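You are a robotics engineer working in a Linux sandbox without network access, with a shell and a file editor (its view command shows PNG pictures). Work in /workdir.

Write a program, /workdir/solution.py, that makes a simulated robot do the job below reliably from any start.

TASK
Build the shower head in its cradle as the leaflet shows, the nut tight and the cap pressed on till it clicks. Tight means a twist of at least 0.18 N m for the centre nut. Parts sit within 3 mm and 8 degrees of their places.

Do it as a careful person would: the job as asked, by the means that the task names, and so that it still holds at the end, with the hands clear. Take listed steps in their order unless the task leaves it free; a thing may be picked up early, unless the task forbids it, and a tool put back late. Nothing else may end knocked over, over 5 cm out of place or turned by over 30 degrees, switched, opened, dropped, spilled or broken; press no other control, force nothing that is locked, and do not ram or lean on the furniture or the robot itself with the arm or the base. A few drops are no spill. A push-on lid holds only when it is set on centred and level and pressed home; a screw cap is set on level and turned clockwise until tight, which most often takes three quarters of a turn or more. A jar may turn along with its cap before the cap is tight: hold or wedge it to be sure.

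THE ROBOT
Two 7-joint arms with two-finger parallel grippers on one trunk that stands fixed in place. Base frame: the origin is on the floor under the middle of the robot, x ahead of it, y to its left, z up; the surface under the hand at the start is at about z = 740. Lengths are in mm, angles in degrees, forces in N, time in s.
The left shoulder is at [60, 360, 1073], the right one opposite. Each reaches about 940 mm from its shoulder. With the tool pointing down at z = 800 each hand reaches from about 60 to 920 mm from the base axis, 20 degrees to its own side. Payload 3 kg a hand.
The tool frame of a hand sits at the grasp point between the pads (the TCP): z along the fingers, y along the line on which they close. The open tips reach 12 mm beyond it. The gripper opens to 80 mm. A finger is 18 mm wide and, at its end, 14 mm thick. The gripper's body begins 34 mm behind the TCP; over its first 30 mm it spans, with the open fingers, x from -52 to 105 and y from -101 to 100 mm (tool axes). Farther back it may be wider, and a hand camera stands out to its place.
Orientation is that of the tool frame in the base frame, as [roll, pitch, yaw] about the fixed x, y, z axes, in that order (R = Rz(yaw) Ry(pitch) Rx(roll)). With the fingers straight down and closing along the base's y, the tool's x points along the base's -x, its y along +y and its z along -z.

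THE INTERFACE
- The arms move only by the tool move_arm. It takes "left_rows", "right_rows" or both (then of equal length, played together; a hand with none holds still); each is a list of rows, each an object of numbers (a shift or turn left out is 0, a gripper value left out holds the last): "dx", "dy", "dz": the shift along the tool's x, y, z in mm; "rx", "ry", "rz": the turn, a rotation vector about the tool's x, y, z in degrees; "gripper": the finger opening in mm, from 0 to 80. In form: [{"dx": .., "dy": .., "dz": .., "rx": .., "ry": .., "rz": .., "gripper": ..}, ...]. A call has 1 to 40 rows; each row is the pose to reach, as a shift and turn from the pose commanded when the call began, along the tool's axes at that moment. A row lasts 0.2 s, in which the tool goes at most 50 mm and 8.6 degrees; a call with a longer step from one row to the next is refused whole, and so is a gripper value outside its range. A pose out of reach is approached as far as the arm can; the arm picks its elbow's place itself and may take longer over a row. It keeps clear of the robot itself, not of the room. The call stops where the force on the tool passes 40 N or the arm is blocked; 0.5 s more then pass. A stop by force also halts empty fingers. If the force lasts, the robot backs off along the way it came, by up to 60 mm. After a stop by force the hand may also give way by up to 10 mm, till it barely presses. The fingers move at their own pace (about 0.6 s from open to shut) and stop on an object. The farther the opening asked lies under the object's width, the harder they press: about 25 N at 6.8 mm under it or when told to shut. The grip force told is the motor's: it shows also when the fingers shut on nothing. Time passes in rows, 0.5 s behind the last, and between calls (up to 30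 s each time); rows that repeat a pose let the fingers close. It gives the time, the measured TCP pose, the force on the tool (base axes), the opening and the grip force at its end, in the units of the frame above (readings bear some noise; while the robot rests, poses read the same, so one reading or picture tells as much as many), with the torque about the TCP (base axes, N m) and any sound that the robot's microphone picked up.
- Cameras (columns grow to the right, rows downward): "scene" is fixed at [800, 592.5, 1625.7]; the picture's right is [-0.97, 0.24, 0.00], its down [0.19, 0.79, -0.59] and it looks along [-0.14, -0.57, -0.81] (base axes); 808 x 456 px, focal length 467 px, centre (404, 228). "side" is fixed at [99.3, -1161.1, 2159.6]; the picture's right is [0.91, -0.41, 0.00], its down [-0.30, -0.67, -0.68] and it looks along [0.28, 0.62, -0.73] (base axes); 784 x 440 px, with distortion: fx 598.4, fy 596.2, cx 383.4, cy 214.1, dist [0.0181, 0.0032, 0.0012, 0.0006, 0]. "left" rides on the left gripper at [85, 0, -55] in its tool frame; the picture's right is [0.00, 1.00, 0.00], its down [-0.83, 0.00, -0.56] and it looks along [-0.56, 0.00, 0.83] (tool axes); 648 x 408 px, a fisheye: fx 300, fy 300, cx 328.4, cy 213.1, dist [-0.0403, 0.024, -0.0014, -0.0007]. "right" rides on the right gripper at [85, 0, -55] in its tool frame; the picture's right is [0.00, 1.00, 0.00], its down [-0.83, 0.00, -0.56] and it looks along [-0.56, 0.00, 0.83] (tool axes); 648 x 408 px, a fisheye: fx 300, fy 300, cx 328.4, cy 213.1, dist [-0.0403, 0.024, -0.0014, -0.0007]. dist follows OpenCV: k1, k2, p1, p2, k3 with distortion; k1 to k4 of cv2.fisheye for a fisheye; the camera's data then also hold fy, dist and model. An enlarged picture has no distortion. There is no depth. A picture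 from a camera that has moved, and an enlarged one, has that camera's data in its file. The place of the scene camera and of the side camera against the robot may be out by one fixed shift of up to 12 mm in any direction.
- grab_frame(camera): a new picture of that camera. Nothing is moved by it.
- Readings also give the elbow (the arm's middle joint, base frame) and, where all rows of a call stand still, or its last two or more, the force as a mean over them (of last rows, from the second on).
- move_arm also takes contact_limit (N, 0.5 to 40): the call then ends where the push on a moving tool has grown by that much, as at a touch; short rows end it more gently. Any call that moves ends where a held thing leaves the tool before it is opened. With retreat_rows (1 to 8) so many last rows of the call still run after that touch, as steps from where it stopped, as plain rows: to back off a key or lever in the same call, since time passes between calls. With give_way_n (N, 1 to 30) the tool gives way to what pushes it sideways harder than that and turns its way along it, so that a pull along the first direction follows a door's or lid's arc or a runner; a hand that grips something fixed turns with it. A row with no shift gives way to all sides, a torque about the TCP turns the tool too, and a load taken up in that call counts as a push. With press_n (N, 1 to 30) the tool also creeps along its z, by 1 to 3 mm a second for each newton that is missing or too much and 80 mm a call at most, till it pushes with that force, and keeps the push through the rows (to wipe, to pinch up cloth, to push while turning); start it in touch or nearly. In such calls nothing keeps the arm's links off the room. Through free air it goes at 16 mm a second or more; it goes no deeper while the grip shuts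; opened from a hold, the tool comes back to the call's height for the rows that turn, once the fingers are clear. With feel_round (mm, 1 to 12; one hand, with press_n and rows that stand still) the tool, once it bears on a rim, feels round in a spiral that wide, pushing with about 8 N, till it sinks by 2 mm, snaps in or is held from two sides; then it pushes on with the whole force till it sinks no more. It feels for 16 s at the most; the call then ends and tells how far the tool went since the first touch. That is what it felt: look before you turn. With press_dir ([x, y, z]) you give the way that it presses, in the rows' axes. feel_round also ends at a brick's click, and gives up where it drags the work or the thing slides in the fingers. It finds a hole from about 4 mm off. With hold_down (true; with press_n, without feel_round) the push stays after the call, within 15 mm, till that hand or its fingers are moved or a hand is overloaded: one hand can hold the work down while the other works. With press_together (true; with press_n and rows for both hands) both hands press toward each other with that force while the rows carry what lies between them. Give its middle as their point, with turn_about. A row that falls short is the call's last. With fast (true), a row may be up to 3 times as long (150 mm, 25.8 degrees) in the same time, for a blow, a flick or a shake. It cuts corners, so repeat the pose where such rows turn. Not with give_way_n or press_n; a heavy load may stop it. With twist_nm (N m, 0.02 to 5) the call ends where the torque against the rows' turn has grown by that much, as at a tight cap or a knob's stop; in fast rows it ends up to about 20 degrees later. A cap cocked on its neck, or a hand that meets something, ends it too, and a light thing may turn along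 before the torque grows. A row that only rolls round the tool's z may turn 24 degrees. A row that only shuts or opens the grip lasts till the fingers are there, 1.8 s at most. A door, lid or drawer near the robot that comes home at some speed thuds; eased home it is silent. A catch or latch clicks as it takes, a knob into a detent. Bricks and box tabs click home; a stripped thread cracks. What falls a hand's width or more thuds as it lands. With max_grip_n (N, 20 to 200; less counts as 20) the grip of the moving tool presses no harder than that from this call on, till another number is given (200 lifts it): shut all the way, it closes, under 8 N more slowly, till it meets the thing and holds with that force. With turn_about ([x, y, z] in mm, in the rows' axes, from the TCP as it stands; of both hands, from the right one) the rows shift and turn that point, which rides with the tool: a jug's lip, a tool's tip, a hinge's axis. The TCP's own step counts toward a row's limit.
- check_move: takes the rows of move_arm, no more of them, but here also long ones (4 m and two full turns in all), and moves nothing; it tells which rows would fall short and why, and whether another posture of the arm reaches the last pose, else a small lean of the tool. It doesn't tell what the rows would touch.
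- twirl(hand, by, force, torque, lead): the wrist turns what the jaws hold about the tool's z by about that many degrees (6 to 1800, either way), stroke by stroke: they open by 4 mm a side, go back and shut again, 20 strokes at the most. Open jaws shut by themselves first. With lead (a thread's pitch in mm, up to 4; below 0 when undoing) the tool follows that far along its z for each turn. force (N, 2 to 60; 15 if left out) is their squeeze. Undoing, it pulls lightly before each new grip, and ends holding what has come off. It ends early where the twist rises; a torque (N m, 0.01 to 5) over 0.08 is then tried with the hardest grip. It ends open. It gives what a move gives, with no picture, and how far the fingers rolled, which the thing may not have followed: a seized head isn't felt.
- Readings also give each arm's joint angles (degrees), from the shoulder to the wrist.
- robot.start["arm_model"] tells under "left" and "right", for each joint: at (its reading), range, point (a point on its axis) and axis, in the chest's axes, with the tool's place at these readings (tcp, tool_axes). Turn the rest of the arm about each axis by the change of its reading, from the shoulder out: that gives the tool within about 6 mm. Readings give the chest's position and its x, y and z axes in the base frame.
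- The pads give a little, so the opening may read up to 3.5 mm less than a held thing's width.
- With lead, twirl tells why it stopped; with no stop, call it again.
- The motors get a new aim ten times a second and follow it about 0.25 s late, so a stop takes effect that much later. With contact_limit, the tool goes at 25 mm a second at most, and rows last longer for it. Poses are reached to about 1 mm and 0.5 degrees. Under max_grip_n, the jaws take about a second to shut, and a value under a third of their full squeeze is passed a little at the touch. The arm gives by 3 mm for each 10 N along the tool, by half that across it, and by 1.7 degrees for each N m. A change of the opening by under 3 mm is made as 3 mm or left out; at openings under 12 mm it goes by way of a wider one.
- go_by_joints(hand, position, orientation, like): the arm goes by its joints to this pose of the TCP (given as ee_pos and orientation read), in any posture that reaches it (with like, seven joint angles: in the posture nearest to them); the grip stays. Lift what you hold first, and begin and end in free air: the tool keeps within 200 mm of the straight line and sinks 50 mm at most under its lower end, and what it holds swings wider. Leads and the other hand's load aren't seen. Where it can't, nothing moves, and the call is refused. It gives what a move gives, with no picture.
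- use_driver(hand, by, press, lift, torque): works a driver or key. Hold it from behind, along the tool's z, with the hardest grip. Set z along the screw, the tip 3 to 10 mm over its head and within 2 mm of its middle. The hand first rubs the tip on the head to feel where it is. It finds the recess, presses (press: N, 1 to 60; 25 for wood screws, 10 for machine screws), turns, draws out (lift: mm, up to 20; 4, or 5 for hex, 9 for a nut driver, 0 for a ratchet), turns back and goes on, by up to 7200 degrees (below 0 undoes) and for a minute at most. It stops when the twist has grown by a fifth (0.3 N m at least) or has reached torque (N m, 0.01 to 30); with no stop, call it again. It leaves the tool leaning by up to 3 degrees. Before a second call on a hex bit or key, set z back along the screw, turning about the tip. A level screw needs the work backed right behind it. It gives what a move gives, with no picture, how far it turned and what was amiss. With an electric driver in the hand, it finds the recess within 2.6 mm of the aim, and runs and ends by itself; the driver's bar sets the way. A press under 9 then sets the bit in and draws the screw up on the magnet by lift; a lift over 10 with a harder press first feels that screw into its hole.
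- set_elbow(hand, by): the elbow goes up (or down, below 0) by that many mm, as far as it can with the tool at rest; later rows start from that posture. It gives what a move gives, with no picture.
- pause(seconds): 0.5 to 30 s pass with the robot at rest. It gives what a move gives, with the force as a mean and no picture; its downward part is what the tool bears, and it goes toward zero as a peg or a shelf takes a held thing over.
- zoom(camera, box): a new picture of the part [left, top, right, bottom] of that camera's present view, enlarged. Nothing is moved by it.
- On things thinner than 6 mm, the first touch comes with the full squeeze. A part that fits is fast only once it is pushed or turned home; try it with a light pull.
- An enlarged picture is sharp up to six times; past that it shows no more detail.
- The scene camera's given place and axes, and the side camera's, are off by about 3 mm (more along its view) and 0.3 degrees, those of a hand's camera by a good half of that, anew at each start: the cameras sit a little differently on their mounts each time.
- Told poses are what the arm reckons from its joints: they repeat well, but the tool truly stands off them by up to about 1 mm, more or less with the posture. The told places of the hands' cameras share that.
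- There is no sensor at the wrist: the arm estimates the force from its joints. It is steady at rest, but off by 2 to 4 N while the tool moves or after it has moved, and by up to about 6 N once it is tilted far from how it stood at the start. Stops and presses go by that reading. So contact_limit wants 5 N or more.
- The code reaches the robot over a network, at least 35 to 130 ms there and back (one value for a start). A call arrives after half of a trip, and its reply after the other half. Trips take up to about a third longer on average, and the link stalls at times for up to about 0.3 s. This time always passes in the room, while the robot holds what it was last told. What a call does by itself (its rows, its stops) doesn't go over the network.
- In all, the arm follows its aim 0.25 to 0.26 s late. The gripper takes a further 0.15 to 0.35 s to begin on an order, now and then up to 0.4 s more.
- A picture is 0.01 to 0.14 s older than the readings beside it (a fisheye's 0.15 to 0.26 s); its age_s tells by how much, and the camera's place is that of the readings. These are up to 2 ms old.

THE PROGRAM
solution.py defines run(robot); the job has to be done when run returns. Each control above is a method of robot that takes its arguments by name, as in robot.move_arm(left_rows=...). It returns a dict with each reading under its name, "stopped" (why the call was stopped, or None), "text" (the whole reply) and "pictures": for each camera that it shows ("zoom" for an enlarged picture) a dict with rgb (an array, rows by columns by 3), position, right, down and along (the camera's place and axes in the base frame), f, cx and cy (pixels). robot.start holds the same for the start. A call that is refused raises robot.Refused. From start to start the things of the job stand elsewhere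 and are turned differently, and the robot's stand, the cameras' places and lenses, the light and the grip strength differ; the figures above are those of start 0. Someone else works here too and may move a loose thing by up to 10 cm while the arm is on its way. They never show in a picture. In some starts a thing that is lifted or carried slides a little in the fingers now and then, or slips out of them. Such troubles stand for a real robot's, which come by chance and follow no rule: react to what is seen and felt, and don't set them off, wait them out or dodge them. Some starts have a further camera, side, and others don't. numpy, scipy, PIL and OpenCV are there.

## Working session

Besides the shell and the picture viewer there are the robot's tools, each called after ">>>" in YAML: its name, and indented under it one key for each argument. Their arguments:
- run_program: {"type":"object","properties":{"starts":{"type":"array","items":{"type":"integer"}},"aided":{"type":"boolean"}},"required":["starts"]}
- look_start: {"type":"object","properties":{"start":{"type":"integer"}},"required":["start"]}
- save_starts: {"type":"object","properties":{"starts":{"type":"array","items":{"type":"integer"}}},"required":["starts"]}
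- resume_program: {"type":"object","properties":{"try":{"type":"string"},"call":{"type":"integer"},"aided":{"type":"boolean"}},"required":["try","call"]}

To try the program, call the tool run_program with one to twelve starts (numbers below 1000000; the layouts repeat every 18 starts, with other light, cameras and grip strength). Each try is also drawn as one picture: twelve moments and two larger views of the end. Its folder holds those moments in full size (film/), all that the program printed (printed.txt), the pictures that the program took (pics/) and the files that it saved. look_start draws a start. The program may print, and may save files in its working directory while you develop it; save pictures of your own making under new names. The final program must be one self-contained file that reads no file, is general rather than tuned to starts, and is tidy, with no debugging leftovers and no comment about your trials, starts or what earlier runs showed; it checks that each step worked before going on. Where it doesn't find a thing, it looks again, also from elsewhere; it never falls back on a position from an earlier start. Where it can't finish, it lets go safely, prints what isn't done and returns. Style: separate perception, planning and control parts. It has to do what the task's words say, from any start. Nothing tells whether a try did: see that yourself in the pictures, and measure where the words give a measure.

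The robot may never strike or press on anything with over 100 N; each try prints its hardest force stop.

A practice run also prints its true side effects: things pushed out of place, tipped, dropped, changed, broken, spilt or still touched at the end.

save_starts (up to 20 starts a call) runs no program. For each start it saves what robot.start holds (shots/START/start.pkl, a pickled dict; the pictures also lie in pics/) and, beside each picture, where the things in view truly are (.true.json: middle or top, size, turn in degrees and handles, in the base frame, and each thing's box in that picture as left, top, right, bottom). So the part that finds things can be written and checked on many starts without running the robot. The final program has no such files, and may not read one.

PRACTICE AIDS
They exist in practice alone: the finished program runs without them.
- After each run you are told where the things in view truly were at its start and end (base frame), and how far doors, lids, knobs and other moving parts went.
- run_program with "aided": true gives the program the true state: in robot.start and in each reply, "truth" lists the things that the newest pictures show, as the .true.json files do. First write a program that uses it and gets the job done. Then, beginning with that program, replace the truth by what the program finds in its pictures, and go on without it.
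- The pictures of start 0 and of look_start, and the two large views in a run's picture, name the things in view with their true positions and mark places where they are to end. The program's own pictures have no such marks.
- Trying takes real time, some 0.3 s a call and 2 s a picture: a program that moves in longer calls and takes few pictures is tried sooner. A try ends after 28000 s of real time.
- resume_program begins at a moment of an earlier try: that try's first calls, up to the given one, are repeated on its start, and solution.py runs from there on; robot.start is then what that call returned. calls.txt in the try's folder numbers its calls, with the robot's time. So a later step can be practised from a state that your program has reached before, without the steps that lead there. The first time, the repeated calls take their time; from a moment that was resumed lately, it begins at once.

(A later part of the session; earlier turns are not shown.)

```bash
cd /workdir; cat dev/src/55_grasp.py
```

```text
def box_points(x, y, z, spacing):
    """Points on the faces of a box."""
    axes = [np.linspace(low, high, math.ceil((high - low) / spacing) + 1) for low, high in (x, y, z)]
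    points = np.stack(np.meshgrid(*axes, indexing="ij"), axis=-1)
    on_face = np.ones(points.shape[:3], bool)
    on_face[1:-1, 1:-1, 1:-1] = False
    return points[on_face]


HAND_BODY = np.vstack([
    box_points((-24, 24), (-102, 102), (-75, -34), 7),      # palm
    box_points((-32, 32), (-102, 102), (-125, -75), 12),
    box_points((-52, -24), (-18, 18), (-82, -42), 7),       # cable box
    box_points((74, 116), (-17, 17), (-86, -46), 7),        # camera
    box_points((30, 74), (-6, 6), (-96, -70), 7),           # camera strut
    box_points((-55, 55), (-80, 80), (-250, -110), 20)])    # wrist


def hand_points(closed, opened):
    """Points of the hand, with the fingers on their way between two openings."""
    finger = np.vstack([box_points((-9, 9), (closed / 2, opened / 2 + 14), (-8, 12), 2.5),
                        box_points((-10, 10), (closed / 2 + 6, opened / 2 + 21), (-17, -8), 4),
                        box_points((-11, 11), (closed / 2 + 12, opened / 2 + 28), (-34, -17), 4)])
    return np.vstack([HAND_BODY, finger, finger * [1, -1, 1]])


def underside(thing):
    """Points on the underside of a part."""
    model = thing.model
    return apply(thing.pose, [radius * direction(angle) for angle in range(0, 360, 4)
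                              for radius in np.linspace(model.bore, model.radius, 2 if model.by_wall else 4)])


class Terrain:
    """Heights of all that stands on the table, on a millimetre grid."""
    MARGINS = (2, 3, 5, 8, 12)

    def __init__(self, table, fixtures, things):
        self.table = table
        fine = np.kron(fixtures, np.ones((TopView.CELL, TopView.CELL)))
        self.heights = np.where(fine > 0, table + fine, 0).astype(np.float32)
        self._widened = {}
        crown = [POST_TOP * UP, *(HOUSING.radius * direction(angle) + RIM * UP for angle in range(0, 360, 20))]
        self._crowns = [apply(thing.pose, crown) for thing in things if thing.model is HOUSING]
        for thing in things:
            low = np.clip(np.floor(thing.middle[:2] - thing.model.radius - AREA_CORNER) - 2, 0, AREA_SIZE)
            high = np.clip(low + 2 * thing.model.radius + 6, 0, AREA_SIZE)
            window = tuple(slice(int(first), int(last)) for first, last in zip(low, high))
            places = np.moveaxis(np.mgrid[window], 0, -1) + AREA_CORNER
            self.heights[window] = np.maximum(self.heights[window], thing.top(places))

    def admits(self, arm, tools):
        """Which tool poses the arm reaches with its forearm clear of the housing."""
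        admitted = arm.reaches(tools)
        for crown in self._crowns:
            admitted &= arm.forearm_gap(tools, crown) > 20
        return admitted

    def overlap(self, points, margin):
        """How far each set of points (the last axes) has to rise to be over all within the margin."""
        if margin not in self._widened:
            disc = cv2.getStructuringElement(cv2.MORPH_ELLIPSE, (2 * margin + 1,) * 2)
            self._widened[margin] = np.maximum(cv2.dilate(self.heights, disc), self.table)
        cells = np.clip(np.round(points[..., :2]).astype(int) - AREA_CORNER, 0, AREA_SIZE - 1)
        return np.max(self._widened[margin][cells[..., 0], cells[..., 1]] - points[..., 2], axis=-1)

    def clearance(self, points):
        """The widest margin by which each set of points clears everything."""
        clear = np.zeros(points.shape[:-2])
        for margin in self.MARGINS:
            clear[self.overlap(points, margin) < -0.8] = margin
        return clear


class World:
    """What is known of the housing, of the parts in it and of the table round it."""

    def __init__(self, housing):
        self.housing = housing
        self.table = housing.pose[2, 3]
        self.fitted, self.loose = [], []
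        self.fixtures = self.room = np.zeros(TopView.SHAPE)

    def update(self, top_view):
        wanted = [step.model for step in STEPS[len(self.fitted):]]
        self.loose = top_view.find_parts(wanted, self.housing)
        self.fixtures = top_view.fixtures([self.housing, *self.loose])
        self.room = top_view.room()

    def things(self, without=()):
        return [thing for thing in (self.housing, *self.fitted, *self.loose) if thing not in without]

    def terrain(self, without=()):
        return Terrain(self.table, self.fixtures, self.things(without))

    def lasting_terrain(self):
        """What will be in the way to the end: the fixtures and the closed housing."""
        return Terrain(self.table, self.fixtures, [self.housing, Thing(FACE, raised(self.housing.pose, RIM))])

    def part(self, model):
        return next((thing for thing in self.fitted if thing.model is model), None)

    def is_in_housing(self, thing):
        return apart(thing.pose, self.housing.pose) < HOUSING.radius

    def nearest(self, place, reach):
        """The loose things that come within reach of a pose, the nearest first."""
        gaps = {thing: apart(thing.pose, place) - thing.model.radius for thing in self.loose}
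        return sorted((thing for thing in gaps if gaps[thing] < reach), key=gaps.get)

    def add_fitted(self, part, step):
        """Takes a part as fitted; where it has little play, its seat tells more than its picture."""
        seat = self.seat(step)
        if part.model.sixfold:
            part.pose = upright([*part.pose[:2, 3], seat[2, 3]], yaw_of(part.pose))
        elif not step.proud:
            part.pose = seat
        self.fitted.append(part)

    def move_housing(self, place):
        shift = np.append(place[:2] - self.housing.pose[:2, 3], 0)
        for thing in (self.housing, *self.fitted):
            thing.pose = shifted(thing.pose, shift)

    def seat(self, step):
        """The pose in which a step's part is to end; the leaflet's top is the base's x."""
        carrier = self.part(CARRIER)
        yaw = wrap(yaw_of(carrier.pose), 60) if carrier else 0.0
        place = (self.part(NUT) or self.housing).pose[:3, 3]
        if step.socket is not None or step.model is TURBINE:
            place = carrier.pose[:3, 3]
        if step.socket is not None:
            place = place + POD_CIRCLE * direction(yaw + step.socket)
        return upright([*place[:2], self.table + step.seat], yaw)

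    def covering(self, part):
        """The loose things that lie over a part."""
        model = part.model
        places = np.array([part.middle[:2] + radius * direction(angle)[:2] for angle in range(0, 360, 5)
                           for radius in np.linspace(model.bore + 0.5, model.radius - 0.5, 8)])
        own = part.top(places)
        return [other for other in self.loose
                if other is not part and (other.model.large or other.pose[2, 3] > self.table + 3)
                and np.any((other.top(places) > own) & np.isfinite(own) & (other.middle[2] > part.middle[2] - 3))]


@dataclass
class Grasp:
    part: Thing
    arm: Arm
    local: np.ndarray   # the tool's pose in the part's frame
    opening: float
    clearance: float
    cost: float
    plan: object = None  # what is then done with the part

    @property
    def tool(self):
        return self.part.pose @ self.local


@dataclass
class Release:
    yaw: float          # turn of the part against its seat
    drop: float         # height over the seat at which the fingers let go
    cost: float


@dataclass
class Rake:
    tool: np.ndarray    # the tool's pose with the seal round the part
    way: np.ndarray     # its shift from there
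    cost: float


@dataclass
class Holding:
    yaw: float          # the way the fingers point
    approach: list
    tool: np.ndarray


LEANS = (0, 4, -4, 8, -8, 12, -12, 17, -17, 22, -22, -27, -32, -38)
SLACK, LEAST_SLACK = 10.0, 6.0      # how much wider than a part the fingers open


def grip_pose(model, yaw, lean, side=1):
    """The tool's pose, in the part's frame, with the pads on the gripped wall."""
    radius, tips = model.grip
    cos, sin = math.cos(math.radians(lean)), abs(math.sin(math.radians(lean)))
    tips = max(tips - (9 * cos - 4 * sin) * sin / cos, model.grip_low)
    pads = np.array([0, side * radius * model.by_wall, tips + 4 * cos + 9 * sin])
    rotation = pointing(0, lean)
    return upright((0, 0, 0), yaw) @ pose(pads - 8 * rotation[:, 2], rotation)


def plan_release(arm, load, seat, terrain, most_drop, margin=0, yaws=None):
    """How to turn a held part on its seat so that the fingers have room; None if they haven't."""
    if yaws is None:
        yaws = range(0, 360, 60 if load.model.sixfold else 2 if load.model is TURBINE else 5)
    options = [(yaw, turned(seat, yaw) @ inverse(load.pose)) for yaw in yaws]
    options = [(yaw, tool) for yaw, tool in options if arm.reaches(tool) and arm.reaches(raised(tool, 60))]
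    if not options:
        return None
    width = load.model.width
    points = apply_each([tool for _, tool in options], hand_points(width, width + SLACK))
    drops = np.array([np.maximum(terrain.overlap(points, margin + more) + 0.6, 0) for more in (0, 1, 3)])
    costs = 0.3 * drops[0] + 0.15 * np.minimum(drops[1:], drops[0] + 10).sum(axis=0)
    roll = Arm.STROKE if load.model is NUT else 0
    plans = [Release(yaw, drop, cost + 0.01 * abs(arm.roll(tool) - roll))
             for (yaw, tool), drop, cost in zip(options, drops[0], costs) if drop <= most_drop]
    return min(plans, key=lambda plan: plan.cost, default=None)


@functools.cache
def grip_poses(model, lean):
    return np.array([grip_pose(model, yaw, lean, side) for yaw in range(0, 360, 6)
                     for side in ((1, -1) if model.by_wall else (1,))])


def grasp_options(arms, part, terrain):
    """All grasps of a part that the arms reach without touching anything else, the upright ones first."""
    model = part.model
    for lean, arm in itertools.product(LEANS, arms):
        poses = grip_poses(model, lean)
        poses = poses[terrain.admits(arm, part.pose @ poses)]
        tools = part.pose @ poses
        costs = (0.5 * abs(lean) + 0.015 * np.abs(arm.roll(tools)) + 0.01 * arm.stretch(tools)
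                 - 0.02 * arm.side * tools[:, 1, 3])
        for slack in (SLACK, LEAST_SLACK):
            clearances = terrain.clearance(apply_each(tools, hand_points(model.width, model.width + slack)))
            for local, cost, clearance in zip(poses, costs, clearances):
                if clearance:
                    yield Grasp(part, arm, local, model.width + slack, clearance,
                                cost + 30 / clearance + SLACK - slack)


def plan_grasp(arms, part, world, purpose=None):
    """The best grasp of a part.

    `purpose` plans, for an arm and its load, what is then done with the part, or gives None.
    """
    options = sorted(grasp_options(arms, part, world.terrain(without=[part])), key=lambda grasp: grasp.cost)
    if purpose is None:
        return options[0] if options else None
    best, least, plans = None, np.inf, {}
    for grasp in options:
        if grasp.cost >= least:
            break
        load = Thing(part.model, inverse(grasp.local))
        spin = round(yaw_of(grasp.local)) % 60 if part.model.sixfold else 0
        key = (grasp.arm, spin, *np.round(load.pose[:3, 2:], 2).ravel())
        if key not in plans:
            plans[key] = purpose(grasp.arm, load)
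        grasp.plan = plans[key]
        if grasp.plan and grasp.cost + grasp.plan.cost < least:
            best, least = grasp, grasp.cost + grasp.plan.cost
    return best


def fitting(step, world):
    """The purpose of putting a part into its place."""
    terrain = world.terrain(without=[thing for thing in world.loose if world.is_in_housing(thing)])

    def purpose(arm, load):
        if step.model is NUT and abs(load.pose[2, 2]) < 0.999:      # the wrist has to turn it
            return None
        return plan_release(arm, load, world.seat(step), terrain, step.drop, margin=1)
    return purpose


def easy_grasp(arms, part, terrain):
    """A grasp that has room to spare, even if the part lies a little farther off than it seems."""
    farther = Thing(part.model, shifted(part.pose, (3, 0, 0)))
    return next((grasp for grasp in grasp_options(arms, farther, terrain) if grasp.clearance >= 5), None)


def rake_poses(part, angle, grip_bearing):
    """Poses of the seal round a part that is to be drawn toward `angle`, the roomy ones first.

    The seal is slanted: low behind the part, high on the side where it is gripped.
    """
    poses, across = [], direction(angle + 90)
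    shapes = [(8, 0), (14, 0), (20, 0), (20, 15), (14, 25), (8, 20), (8, 35), (6, 48)]
    for gap, (slant, aside), side in itertools.product((10, 5.5), shapes, (1, -1)):
        if aside or side > 0:
            offset = (SEAL.bore * math.cos(math.radians(slant)) - part.model.radius - gap) * direction(angle + side * aside)
            rise = 1.2 + SEAL.radius * math.sin(math.radians(slant))
            slanted = pose(part.pose[:3, 3] + offset + rise * UP, turn(-slant * across))
            poses += [turned(slanted, angle + spin - grip_bearing) for spin in (0, 30, -30, 60, -60, 90, -90)]
    return np.array(poses)


def raking(arms, part, world, ignored):
    """The purpose of drawing a part with the seal to where the fingers get at it."""
    terrain, lasting = world.terrain(without=[part, *ignored]), world.lasting_terrain()

    @functools.cache
    def cost_of(angle, length):
        end = Thing(part.model, shifted(part.pose, length * direction(angle)))
        grasp = easy_grasp(arms, end, lasting)
        crowding = 60 / max(terrain.clearance(underside(end) + UP), 1)
        return grasp.cost + crowding - 0.05 * length if grasp else np.inf

    def purpose(arm, load):
        grip = inverse(load.pose)
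        points = np.vstack([hand_points(SEAL.width, SEAL.width), underside(load)])
        rakes = []
        for angle in range(0, 360, 15):
            tools = rake_poses(part, angle, heading(grip[:3, 3])) @ grip
            for length in range(0, 140, 8):
                way = length * direction(angle)
                tools = tools[terrain.admits(arm, shifted(tools, way))]
                tools = tools[terrain.overlap(apply_each(shifted(tools, way), points), 4) < -0.8]
                if not len(tools) or terrain.overlap(underside(part) + way + UP, 2) > 0:
                    break
                if length > 30 and length % 16 == 0:
                    rakes.append(Rake(tools[0], way, cost_of(angle, length - 10)))
        return min((rake for rake in rakes if rake.cost < np.inf), key=lambda rake: rake.cost, default=None)
    return purpose


def plan_gathering(arms, world):
    """The next move toward having all small parts where the fingers get at them; None if there is none.

    It is a grasp of the seal, its purpose and the part to draw out, or a grasp of a thing in the way.
    """
    seal = next((thing for thing in world.loose if thing.model is SEAL), None)
    lasting = world.lasting_terrain()
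    stuck = [part for part in world.loose if seal and not part.model.large and not easy_grasp(arms, part, lasting)]
    for part in stuck:
        purpose = raking(arms, part, world, [seal])
        grasp = plan_grasp(arms, seal, world, purpose)
        if grasp:
            return (plan_clearing(arms, [seal], world), None, None) if world.covering(seal) else (grasp, purpose, part)
    for part in stuck:
        grasp = plan_grasp(arms, seal, world, raking(arms, part, world, world.loose))
        if grasp:
            middle = shifted(grasp.plan.tool @ inverse(grasp.local), grasp.plan.way / 2)
            grasp = first_grasp(arms, [thing for thing in world.nearest(middle, 130) if thing is not seal], world)
            if grasp:
                return grasp, None, None
    return None


def first_grasp(arms, things, world):
    """A grasp of the first of these things that lies free."""
    grasps = (plan_grasp(arms, thing, world) for thing in things if not world.covering(thing))
    return next(filter(None, grasps), None)


def plan_clearing(arms, parts, world, moved=()):
    """A grasp of the thing that has to be put aside before one of these parts can be fitted.

    With no part in sight, that is a large one which may hide it and isn't yet among the `moved`.
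    """
    suspects = [thing for part in parts for thing in world.covering(part) or [part, *world.nearest(part.pose, 110)]]
    if not parts:
        suspects = sorted((thing for thing in world.loose if thing.model.large and thing.model not in moved),
                          key=lambda thing: (thing.model is SEAL, -thing.middle[2]))
    return first_grasp(arms, suspects, world)


def plan_parking(arm, load, here, world):
    """A bare spot of the table to put a held part on, as its pose there."""
    room = world.room.copy()
    for thing in world.things():
        distance = np.linalg.norm(TopView.PLACES - thing.middle[:2], axis=-1)
        room = np.minimum(room, distance - thing.model.radius - 50 * (thing.model is HOUSING))
    easy = arm.shoulder[:2] + [480, 0]
    costs = (0.3 * np.linalg.norm(TopView.PLACES - here[:2], axis=-1) + np.linalg.norm(TopView.PLACES - easy, axis=-1)
             - 8 * np.minimum(room - load.model.radius, 50))
    costs[room < load.model.radius + 12] = np.inf
    terrain = world.terrain()
    for _ in range(12):
        if not np.isfinite(costs.min()):
            break
        place = TopView.PLACES[np.unravel_index(costs.argmin(), costs.shape)]
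        seat = pose([*place, world.table])
        release = plan_release(arm, load, seat, terrain, 3)
        if release:
            return raised(turned(seat, release.yaw), release.drop)
        costs[np.linalg.norm(TopView.PLACES - place, axis=-1) < 40] = np.inf
    return None


def plan_route(arm, start, goal, terrain, points, headroom):
    """Waypoints that take these points of the hand over everything: up first, down last."""
    line = np.array([start, *arm.line(start, goal, 20, 8)])
    places = apply_each(line, points)
    rise = np.maximum(terrain.overlap(places, 14) + 12, terrain.table + headroom - places[..., 2].min(axis=1))
    heights = np.maximum(ndimage.maximum_filter1d(line[:, 2, 3] + rise, 5), line[:, 2, 3])
    line[:, 2, 3] = np.minimum(np.maximum.accumulate(heights), np.maximum.accumulate(heights[::-1])[::-1])
    return [line[0], line[0], *line[1:], line[-1], goal]


def plan_holding(arm, world):
    """How shut fingers get from the side to just over the face's rim; None if they don't."""
    terrain = world.terrain(without=[world.housing, *world.fitted])
    for yaw in -arm.side * np.array([70, 60, 80, 50, 90]):
        rotation, back = pointing(yaw, 58), -direction(yaw)
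        rim = world.housing.pose[:3, 3] + (RIM + 15) * UP + 70 * back
        tool = pose(rim - rotation @ [9, 0, 12], rotation)
        if arm.reaches(tool) and terrain.overlap(apply(tool, HAND_BODY), 12) < -9:
            return Holding(yaw, [shifted(tool, 100 * back + 115 * UP), shifted(tool, 40 * back + 8 * UP)], tool)
    return None
```

```bash
cd /workdir; cat dev/src/40_detect.py dev/src/50_plan.py; cat dev/hooks.py dev/lg.sh dev/build.sh
```

```text
# Log brightness, redness and blueness against the table top: mean and spread.
TINTS = {
    "table": ((-0.10, 0.01, -0.01), (0.40, 0.055, 0.065)),
    "pale": ((0.50, 0.19, -0.23), (0.30, 0.06, 0.07)),
    "dark": ((-0.65, 0.16, -0.19), (0.25, 0.06, 0.07)),
    "green": ((-0.06, -0.44, -0.66), (0.35, 0.17, 0.17)),
    "blue": ((0.10, -0.34, 0.23), (0.35, 0.10, 0.08)),
    "red": ((-0.21, 0.95, -0.27), (0.35, 0.27, 0.12)),
    "brass": ((0.00, 0.35, -0.90), (0.45, 0.075, 0.20)),
    "orange": ((0.12, 0.65, -1.03), (0.35, 0.10, 0.18)),
    "wood": ((0.22, 0.39, -0.52), (0.30, 0.06, 0.08)),
}


def colour_features(rgb):
    red, green, blue = np.moveaxis(np.log(cv2.GaussianBlur(rgb.astype(np.float32), (0, 0), 0.8) + 6), -1, 0)
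    return np.stack([(red + green + blue) / 3, red - green, blue - green], axis=-1)


def table_colour(features, seed=None):
    """The commonest colour among the features, or the one nearest to the seed."""
    colour = np.median(features, axis=0) if seed is None else seed
    for _ in range(3):
        near = np.linalg.norm((features - colour)[:, 1:], axis=1) < 0.09
        if near.sum() > 200:
            colour = np.median(features[near], axis=0)
    return colour


def tint_shares(features):
    """How likely each tint is, for features that are taken against the table."""
    likelihoods = []
    for mean, spread in TINTS.values():
        distance = np.sum(((features - np.float32(mean)) / np.float32(spread)) ** 2, axis=-1)
        likelihoods.append((1 + distance / 8) ** -5.5 / np.prod(spread, dtype=np.float32))
    likelihoods = np.stack(likelihoods, axis=-1)
    return likelihoods / likelihoods.sum(axis=-1, keepdims=True)


def widened(mask, size):
    return ndimage.maximum_filter(mask, size)


def opened(mask, size):
    """The mask without what is narrower than `size` cells."""
    return widened(ndimage.minimum_filter(mask, size), size)


class TopView:
    """The tints of the work area as seen from above, put together from hand pictures."""
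    CELL = 2
    SHAPE = tuple(AREA_SIZE // CELL)
    PLACES = np.moveaxis(np.indices(SHAPE, float), 0, -1) * CELL + AREA_CORNER

    def __init__(self, views, table):
        self.views, self.table = views, table
        self._layers = {}
        self._shares = []
        for view in views:
            features = colour_features(view.rgb)
            pixels, weights = self._footprint(view, 0)
            colour = table_colour(sample(features, pixels[weights > 0.1]))
            self._shares.append(tint_shares(features - colour).astype(np.float32))

    def _footprint(self, view, height):
        points = np.dstack([self.PLACES, np.full(self.SHAPE, self.table + height)])
        local = (points - view.eye) @ view.frame[:3, :3]
        pixels = view.project(points)
        clear = (view.contains(pixels) & (local[..., 1] < 0.22 * local[..., 2])     # short of the fingers
                 & (np.hypot(local[..., 0], local[..., 1]) < 1.5 * local[..., 2]))  # within the lens
        steepness = (view.eye[2] - points[..., 2]) / np.linalg.norm(local, axis=-1)
        return pixels, clear * steepness ** 10

    def layer(self, height):
        """The share of each tint, and the cells that were seen, for things of this height."""
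        if height not in self._layers:
            total, weight = np.zeros((*self.SHAPE, len(TINTS)), np.float32), np.zeros(self.SHAPE, np.float32)
            for view, shares in zip(self.views, self._shares):
                pixels, weights = self._footprint(view, height)
                seen = weights > 0
                columns, rows = np.round(pixels[seen]).astype(int).T
                total[seen] += shares[rows, columns] * weights[seen, None]
                weight += weights
            shares = np.moveaxis(total / np.maximum(weight, 1e-9)[..., None], -1, 0)
            self._layers[height] = dict(zip(TINTS, shares)), weight > 0.01
        return self._layers[height]

    def ring_mean(self, values, seen, inner, outer):
        """For each cell, the mean of the values seen in a ring round it."""
        reach = math.ceil(outer / self.CELL)
        radii = self.CELL * np.hypot(*np.mgrid[-reach:reach + 1, -reach:reach + 1])
        kernel = np.float32((radii >= inner) & (radii <= outer))
        total, count = (cv2.filter2D(np.float32(image), -1, kernel / kernel.sum(), borderType=cv2.BORDER_CONSTANT)
                        for image in (values * seen, seen))
        return total / np.maximum(count, 0.75)

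    def peaks(self, scores, least, spacing):
        """Places of the best scores, the best first."""
        scores, found = cv2.GaussianBlur(scores, (0, 0), 0.8), []
        while scores.max() > least and len(found) < 6:
            place = self.PLACES[np.unravel_index(scores.argmax(), self.SHAPE)]
            found.append((place, float(scores.max())))
            scores[self.disc(place, spacing)] = 0
        return found

    def disc(self, place, radius):
        return np.sum((self.PLACES - place[:2]) ** 2, axis=-1) < radius ** 2

    def candidates(self, model, allowed=True):
        """Where the model's tint fills its shape and not its surroundings."""
        height = {HOUSING: RIM, SEAL: 14}.get(model, 12 if model.height > 14 else 7)
        shares, seen = self.layer(height)
        own, radius = shares[model.tint], model.radius
        if model is SEAL:
            scores = self.ring_mean(own, seen, 66, 74) - np.maximum(self.ring_mean(own, seen, 48, 58),
                                                                    self.ring_mean(own, seen, 82, 90))
        elif model.large:
            own = own + shares["dark"]
            scores = self.ring_mean(own, seen, 0.8 * radius, radius - 2) - self.ring_mean(own, seen, radius + 2, radius + 12)
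            scores = np.minimum(scores, self.ring_mean(own, seen, 12, 30))
        else:
            scores = (self.ring_mean(own, seen, model.bore, 0.9 * radius)
                      - self.ring_mean(own, seen, radius + 5, radius + 12))
        return self.peaks(scores * allowed, 0.3, 1.5 * radius)

    def hole_yaw(self, place):
        """The turn of the six holes or sockets of a disc."""
        shares, _ = self.layer(12)
        angles = np.radians(np.arange(0, 360, 3))
        circle = np.stack([np.cos(angles), np.sin(angles)], axis=1)
        cells = (place + np.multiply.outer(POD_CIRCLE + np.array([-3, 0, 3]), circle) - AREA_CORNER) / self.CELL
        pale = sample(np.ascontiguousarray(shares["pale"]), cells[..., ::-1]).mean(axis=0)
        return math.degrees(np.angle(np.sum(-pale * np.exp(6j * angles)))) / 6

    def confirm(self, model, place, blockers):
        """Fits a large thing's outline in the picture that shows it best."""
        height = 0 if model is HOUSING else 5
        guess = Thing(model, upright([*place, self.table + height], self.hole_yaw(place) if model.sixfold else 0))
        rim = [guess.middle + model.radius * direction(angle) for angle in range(0, 360, 30)]

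        def worth(view):
            pixels = view.project(rim)
            shown = np.mean(view.contains(pixels) & (pixels[:, 1] < view.centre[1] + 0.25 * view.focal[1]))
            return shown ** 2 * view.scale(guess.middle)

        spread = [5, 5, 6, 0.3, 0.3, 0] if model is HOUSING else [4, 4, 5, 4, 4, 3 * bool(model.sixfold)]
        return max((EdgeFit(view, guess, spread, blockers).solve()
                    for view in sorted(self.views, key=worth)[-2:]),
                   key=lambda fit: fit.support * min(fit.count, 250))

    def find_housing(self):
        fits = [self.confirm(HOUSING, place, []) for place, _ in self.candidates(HOUSING)[:3]]
        best = max(fits, key=lambda fit: fit.support, default=None)
        return Thing(HOUSING, pose(best.pose[:3, 3])) if best and best.support > 0.6 else None

    def bulk(self, things):
        """The cells that are neither table nor these things: the leaflet, the floor, the unseen."""
        shares, seen = self.layer(7)
        other = ~seen | (shares["table"] < 0.5)
        for thing in things:
            other &= ~self.disc(thing.middle, thing.model.radius * (1.5 if thing.model is HOUSING else 1.1))
        return opened(~opened(~other, 5), 33)

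    def backdrop(self, things):
        """The cells from which on something tall, such as the leaflet, rises behind the table top."""
        bulk = self.bulk(things)
        foot = bulk & self.layer(7)[1] & np.maximum.accumulate(~bulk, axis=0)
        return np.maximum.accumulate(opened(foot, 5), axis=0)

    def find_parts(self, wanted, housing):
        """The loose parts in view, for a list of the models that are still to be fitted."""
        options = []
        for model in [model for model in (SEAL, CARRIER, FACE) if model in wanted]:
            for place, _ in self.candidates(model, ~self.disc(housing.middle, 110))[:3]:
                fit = self.confirm(model, place, [housing])
                if fit.support > 0.55 and fit.count > 100:
                    options.append((fit.support, Thing(model, fit.pose)))
        things = []
        for _, thing in sorted(options, key=lambda option: -option[0]):
            if all(other.model is not thing.model and apart(other.pose, thing.pose) > 40 for other in things):
                things.append(thing)
        known = [housing, *things]
        allowed = ~widened(self.bulk(known) | self.backdrop(known), 9)
        allowed &= ~self.disc(housing.middle, HOUSING.radius + 8)
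        for thing in things:
            if thing.model is not SEAL:
                allowed &= ~self.disc(thing.middle, thing.model.radius - 10)
        for model in dict.fromkeys(wanted):
            if not model.large:
                places = self.candidates(model, allowed)[:wanted.count(model)]
                things += [Thing(model, pose([*place, self.table])) for place, _ in places]
        return things

    def fixtures(self, things):
        """Heights over the table of what stands there besides these things."""
        shares, seen = self.layer(REST_HEIGHT)
        wood = seen & (shares["wood"] + shares["brass"] + shares["orange"] > 0.4)
        for thing in things:
            if thing.model is HOUSING or not thing.model.large:
                wood &= ~self.disc(thing.middle, thing.model.radius + 2)
        backdrop = self.backdrop([thing for thing in things if thing.model.large])
        slope = np.minimum(LEAFLET_SLOPE * self.CELL * np.cumsum(backdrop, axis=0), LEAFLET_HEIGHT)
        return np.maximum(REST_HEIGHT * opened(wood, 3), widened(slope, 3))

    def room(self):
        """For each cell, how far the bare table top reaches round it."""
        shares, seen = self.layer(7)
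        return self.CELL * ndimage.distance_transform_edt(seen & ~opened(shares["table"] < 0.5, 3))


# ------------------------------------------------------------------ planning

class Arm:
    """What an arm reaches, and how its wrist gets from one pose to another.

    Where a method takes `tools`, that is one tool pose or an array of them.
    """
    STRETCH = 710.0                 # usable distance from shoulder to wrist
    HAND, WRIST_OFFSET = 207.0, 88.0
    FOREARM_RADIUS = 62.0
    ROLL_RANGE = 150.0              # usable roll of the last joint to either side of its middle
    STROKE = 128.0                  # the part of it that is used for screwing

    def __init__(self, shoulder):
        self.shoulder = shoulder
        self.side = np.sign(shoulder[1])

    def neutral_yaw(self, points):
        """The tool's yaw with the last joint in the middle of its range."""
        return heading(points - self.shoulder) - 45.0 * self.side

    def yaw(self, tools):
        """The way the camera faces, counted so that the last joint never wraps."""
        return self.neutral_yaw(tools[..., :3, 3]) + self.roll(tools)

    def roll(self, tools):
        """How far the last joint is from the middle of its range."""
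        across, along = tools[..., :3, 0], tools[..., :3, 2]
        facing = along * across[..., 2:] / (along[..., 2:] - 1) - across
        return wrap(heading(facing) - self.neutral_yaw(tools[..., :3, 3]))

    def wrist(self, tools):
        """The middle of the wrist and the axis of its hinge."""
        axis = tools[..., :3, 2]
        end = tools[..., :3, 3] - self.HAND * axis
        hinge = unit(np.cross(axis, end - self.shoulder))
        return end - self.WRIST_OFFSET * np.cross(hinge, axis), hinge

    def stretch(self, tools):
        return np.linalg.norm(self.wrist(tools)[0] - self.shoulder, axis=-1)

    def reaches(self, tools):
        stretch = self.stretch(tools)
        return (np.abs(self.roll(tools)) < self.ROLL_RANGE) & (stretch > 230) & (stretch < self.STRETCH)

    def forearm_gap(self, tools, points):
        """How far the wrist and the forearm, which bulges to the left, stay from these points."""
        wrist, hinge = self.wrist(tools)
        back = unit(self.shoulder - wrist)
        core = np.array([wrist + length * back - left * hinge
                         for left, reach in ((0, 300), (35, 150), (70, 120)) for length in range(0, reach, 30)])
        return np.linalg.norm(core[..., None, :] - points, axis=-1).min(axis=(0, -1)) - self.FOREARM_RADIUS

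    def line(self, start, end, shift, angle):
        """Poses on the straight way, at most `shift` mm and `angle` degrees apart."""
        spin = self.yaw(end) - self.yaw(start)
        swing = turn_vector(turn(-spin * UP) @ end[:3, :3] @ start[:3, :3].T)
        way = end[:3, 3] - start[:3, 3]
        count = max(1, math.ceil(max(np.linalg.norm(way) / shift,
                                     np.linalg.norm(swing + spin * UP) / angle * 1.03)))
        return [pose(start[:3, 3] + share * way,
                     turn(share * spin * UP) @ turn(share * swing) @ start[:3, :3])
                for share in np.arange(1, count + 1) / count]


# ================= DEV ONLY =================
import pickle as _pk, os as _os, sys as _sys, traceback as _tb
np.set_printoptions(precision=2, suppress=True, linewidth=200)
_LOG = open('log.txt', 'w')
def log(*a):
    print(*a, file=_LOG); _LOG.flush()
_STD = ('t:', 'left_', 'right_', 'chest', 'left joints', 'right joints')
_SEEN = {}
def _truth(s):
    T = s.truth
    if isinstance(T, dict): T = [t for v in T.values() for t in (v['things'] if isinstance(v, dict) and 'things' in v else v if isinstance(v, list) else [])]
    for t in T:
        if not isinstance(t, dict) or 'centre' not in t: continue
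        key = (t['name'], *t['centre'], t.get('yaw'), t.get('tilt'))
        if key not in _SEEN:
            _SEEN[key] = 1; log('   TRUE #%d %s %s yaw %s tilt %s' % (s.n, t['name'], t['centre'], t.get('yaw'), t.get('tilt')))
class _Proxy:
    def __init__(s, robot):
        s._r = robot; s.start = robot.start; s.Refused = robot.Refused; s.n = 0; s.truth = {}; s.last = robot.start; s.t = 0
    def __getattr__(s, name):
        f = getattr(s._r, name)
        def call(**kw):
            s.n += 1
            try: r = f(**kw)
            except s.Refused as e:
                log('#%d %s REFUSED %s' % (s.n, name, e)); raise
            if 'truth' in r: s.truth = r['truth']; _truth(s)
            if name in ('zoom', 'grab_frame'): return r
            s.last = r; s.t = r.get('t', s.t)
            h = kw.get('hand') or ('left' if 'left_rows' in kw else 'right')
            rows = kw.get(h + '_rows')
            o = {k: v for k, v in kw.items() if not k.endswith('_rows') and k != 'hand'}
            extra = ' | '.join(l for l in r['text'].split('\n') if not l.startswith(_STD))
            if name == 'check_move':
                if 'fall short' in extra: log('#%d check %s' % (s.n, extra))
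                return r
            log('#%d t=%s %s %s n=%s g=%s %s -> %s %s F%s T%s w=%s gf=%s %s' % (s.n, r.get('t'), h[0].upper(), name if name != 'move_arm' else '', len(rows) if rows else '', rows[-1].get('gripper', '') if rows else '', o or '',
                r.get(h + '_ee_pos'), r.get(h + '_orientation'), r.get(h + '_wrist_force'), r.get(h + '_wrist_torque'), r.get(h + '_gripper_width'), r.get(h + '_grasp_force'), extra))
            return r
        return call
_PROXY = [None]; _FITS = []
_solve = EdgeFit.solve
def _solve_logged(self):
    f = _solve(self); n = _PROXY[0].n if _PROXY[0] else 0; k = len(_FITS); _FITS.append(1)
    m = self.thing.model
    log('   fit%d #%d %s %s tilt %.1f yaw %.1f sup %.2f n %d (moved %s)' % (k, n, m.name, f.pose[:3, 3], tilt_of(f.pose), yaw_of(f.pose), f.support, f.count, f.pose[:3, 3] - self.thing.pose[:3, 3]))
    _os.makedirs('fits', exist_ok=True)
    im = (255 * (self.view.rgb[..., ::-1] / 255.) ** 0.7).astype(np.uint8).copy()
    if f.count:
        for u in self.view.project(apply(f.pose, self.points)):
            cv2.circle(im, (int(u[0] * 16), int(u[1] * 16)), 14, (0, 255, 0) if f.support > .55 else (0, 0, 255), -1, cv2.LINE_AA, 4)
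    im = cv2.rotate(im, cv2.ROTATE_180).copy()
    cv2.putText(im, '%d #%d %s %.2f' % (k, n, m.name, f.support), (5, 22), 0, .7, (0, 255, 255), 2)
    cv2.imwrite('fits/%03d.jpg' % k, im)
    return f
EdgeFit.solve = _solve_logged
def _desc(a):
    if isinstance(a, Step): return a.model.name + ('' if a.socket is None else str(a.socket))
    if isinstance(a, Thing): return '%s@%s tilt %.1f yaw %.1f' % (a.model.name, a.pose[:3, 3], tilt_of(a.pose), yaw_of(a.pose))
    if isinstance(a, Grasp): return 'grasp(%s %s yaw %.0f lean %.0f open %.0f cost %.1f)' % (_desc(a.part), 'L' if a.arm.side > 0 else 'R', a.arm.yaw(a.tool), -np.degrees(np.arcsin(a.local[2, 0])), a.opening, a.cost)
    if isinstance(a, np.ndarray) and a.shape == (4, 4): return '%s yaw %.1f' % (a[:3, 3], yaw_of(a))
    if isinstance(a, (World, TopView, Hand)) or callable(a): return ''
    return str(a)
def _wrap(cls, name, after=None):
    f = cls.__dict__[name]
    if isinstance(f, staticmethod): return
    def g(self, *a, **k):
        log('>> %s %s  [call %d]' % (name, ' '.join(_desc(x) for x in a), _PROXY[0].n))
        try: r = f(self, *a, **k)
        except Trouble as e:
            log('!! TROUBLE in %s: %s' % (name, e)); raise
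        if r is not None: log('<< %s %s' % (name, _desc(r)))
        if after: after(self, *a)
        return r
    setattr(cls, name, g)
_NS = [0]
def _after_update(w, tv):
    log('   loose', [(t.model.name[:9], *np.round(t.middle).astype(int).tolist()) for t in w.loose])
    COL = np.array([(90,60,30),(255,255,255),(0,0,0),(0,255,0),(255,120,0),(0,0,255),(0,200,200),(0,130,255),(110,150,190)], float)
    sh, seen = tv.layer(7); im = (np.stack(list(sh.values()), -1)[..., :9] @ COL * seen[..., None]).astype(np.uint8)
    im[w.fixtures > 10] = im[w.fixtures > 10] * .5 + [60, 0, 60]; im[w.fixtures == 10] = (20, 70, 130)
    for x in w.things(): cv2.circle(im, tuple(int(v) for v in ((x.middle[:2] - AREA_CORNER) / 2)[::-1]), int(x.model.radius / 2 + 3), (255, 0, 255), 1)
    cv2.imwrite('survey%d.png' % _NS[0], im[::-1, ::-1]); _NS[0] += 1
if 'Fitter' in globals():
    for _n in [n for n, f in vars(Fitter).items() if callable(f) and n not in ('__init__', 'use', 'build', 'check_load', 'measure_load', 'persist', 'look_down')]: _wrap(Fitter, _n)
    _wrap(Fitter, 'measure_load', lambda s: log('   load', s.hand.load.pose[:3, 3], turn_vector(np.diag([-1., 1, -1]) @ s.hand.load.pose[:3, :3] @ turn([0, 0, -yaw_of(pose(rotation=np.diag([-1., 1, -1])) @ s.hand.load.pose)]))))
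    _wrap(World, 'update', _after_update)
    _wrap(Lookout, 'find_world', lambda s: log('   offsets', [h.offset for h in s.hands], [h.mount[:3, 3] for h in s.hands]))
_main = globals().get('run')
def run(robot):
    _PROXY[0] = p = _Proxy(robot)
    try:
        (globals().get('experiment') or _main)(p)
    except Exception:
        log(_tb.format_exc()); raise
#!/bin/bash
# lg.sh run from to : compact log lines by line number
sed -n "$2,$3p" runs/$1/log.txt | sed -E 's/; the commanded pose now.*//; s/the force on the tool changed by as much as was asked/TOUCH/; s/ \((left|right) hand\)//; s/ T\[[^]]*\]//; s/contact_limit/cl/; s/\[ +/[/g; s/  +/ /g' | cut -c1-${4:-190}
#!/bin/bash
# build.sh [final | dev | experiment file]
cd /workdir
if [ "$1" = final ]; then cat dev/src/*.py > solution.py
else cat dev/src/*.py dev/hooks.py > solution.py; [ -f "$1" ] && cat "$1" >> solution.py; fi
python3 -c "import ast;ast.parse(open('solution.py').read())" && wc -l solution.py
```

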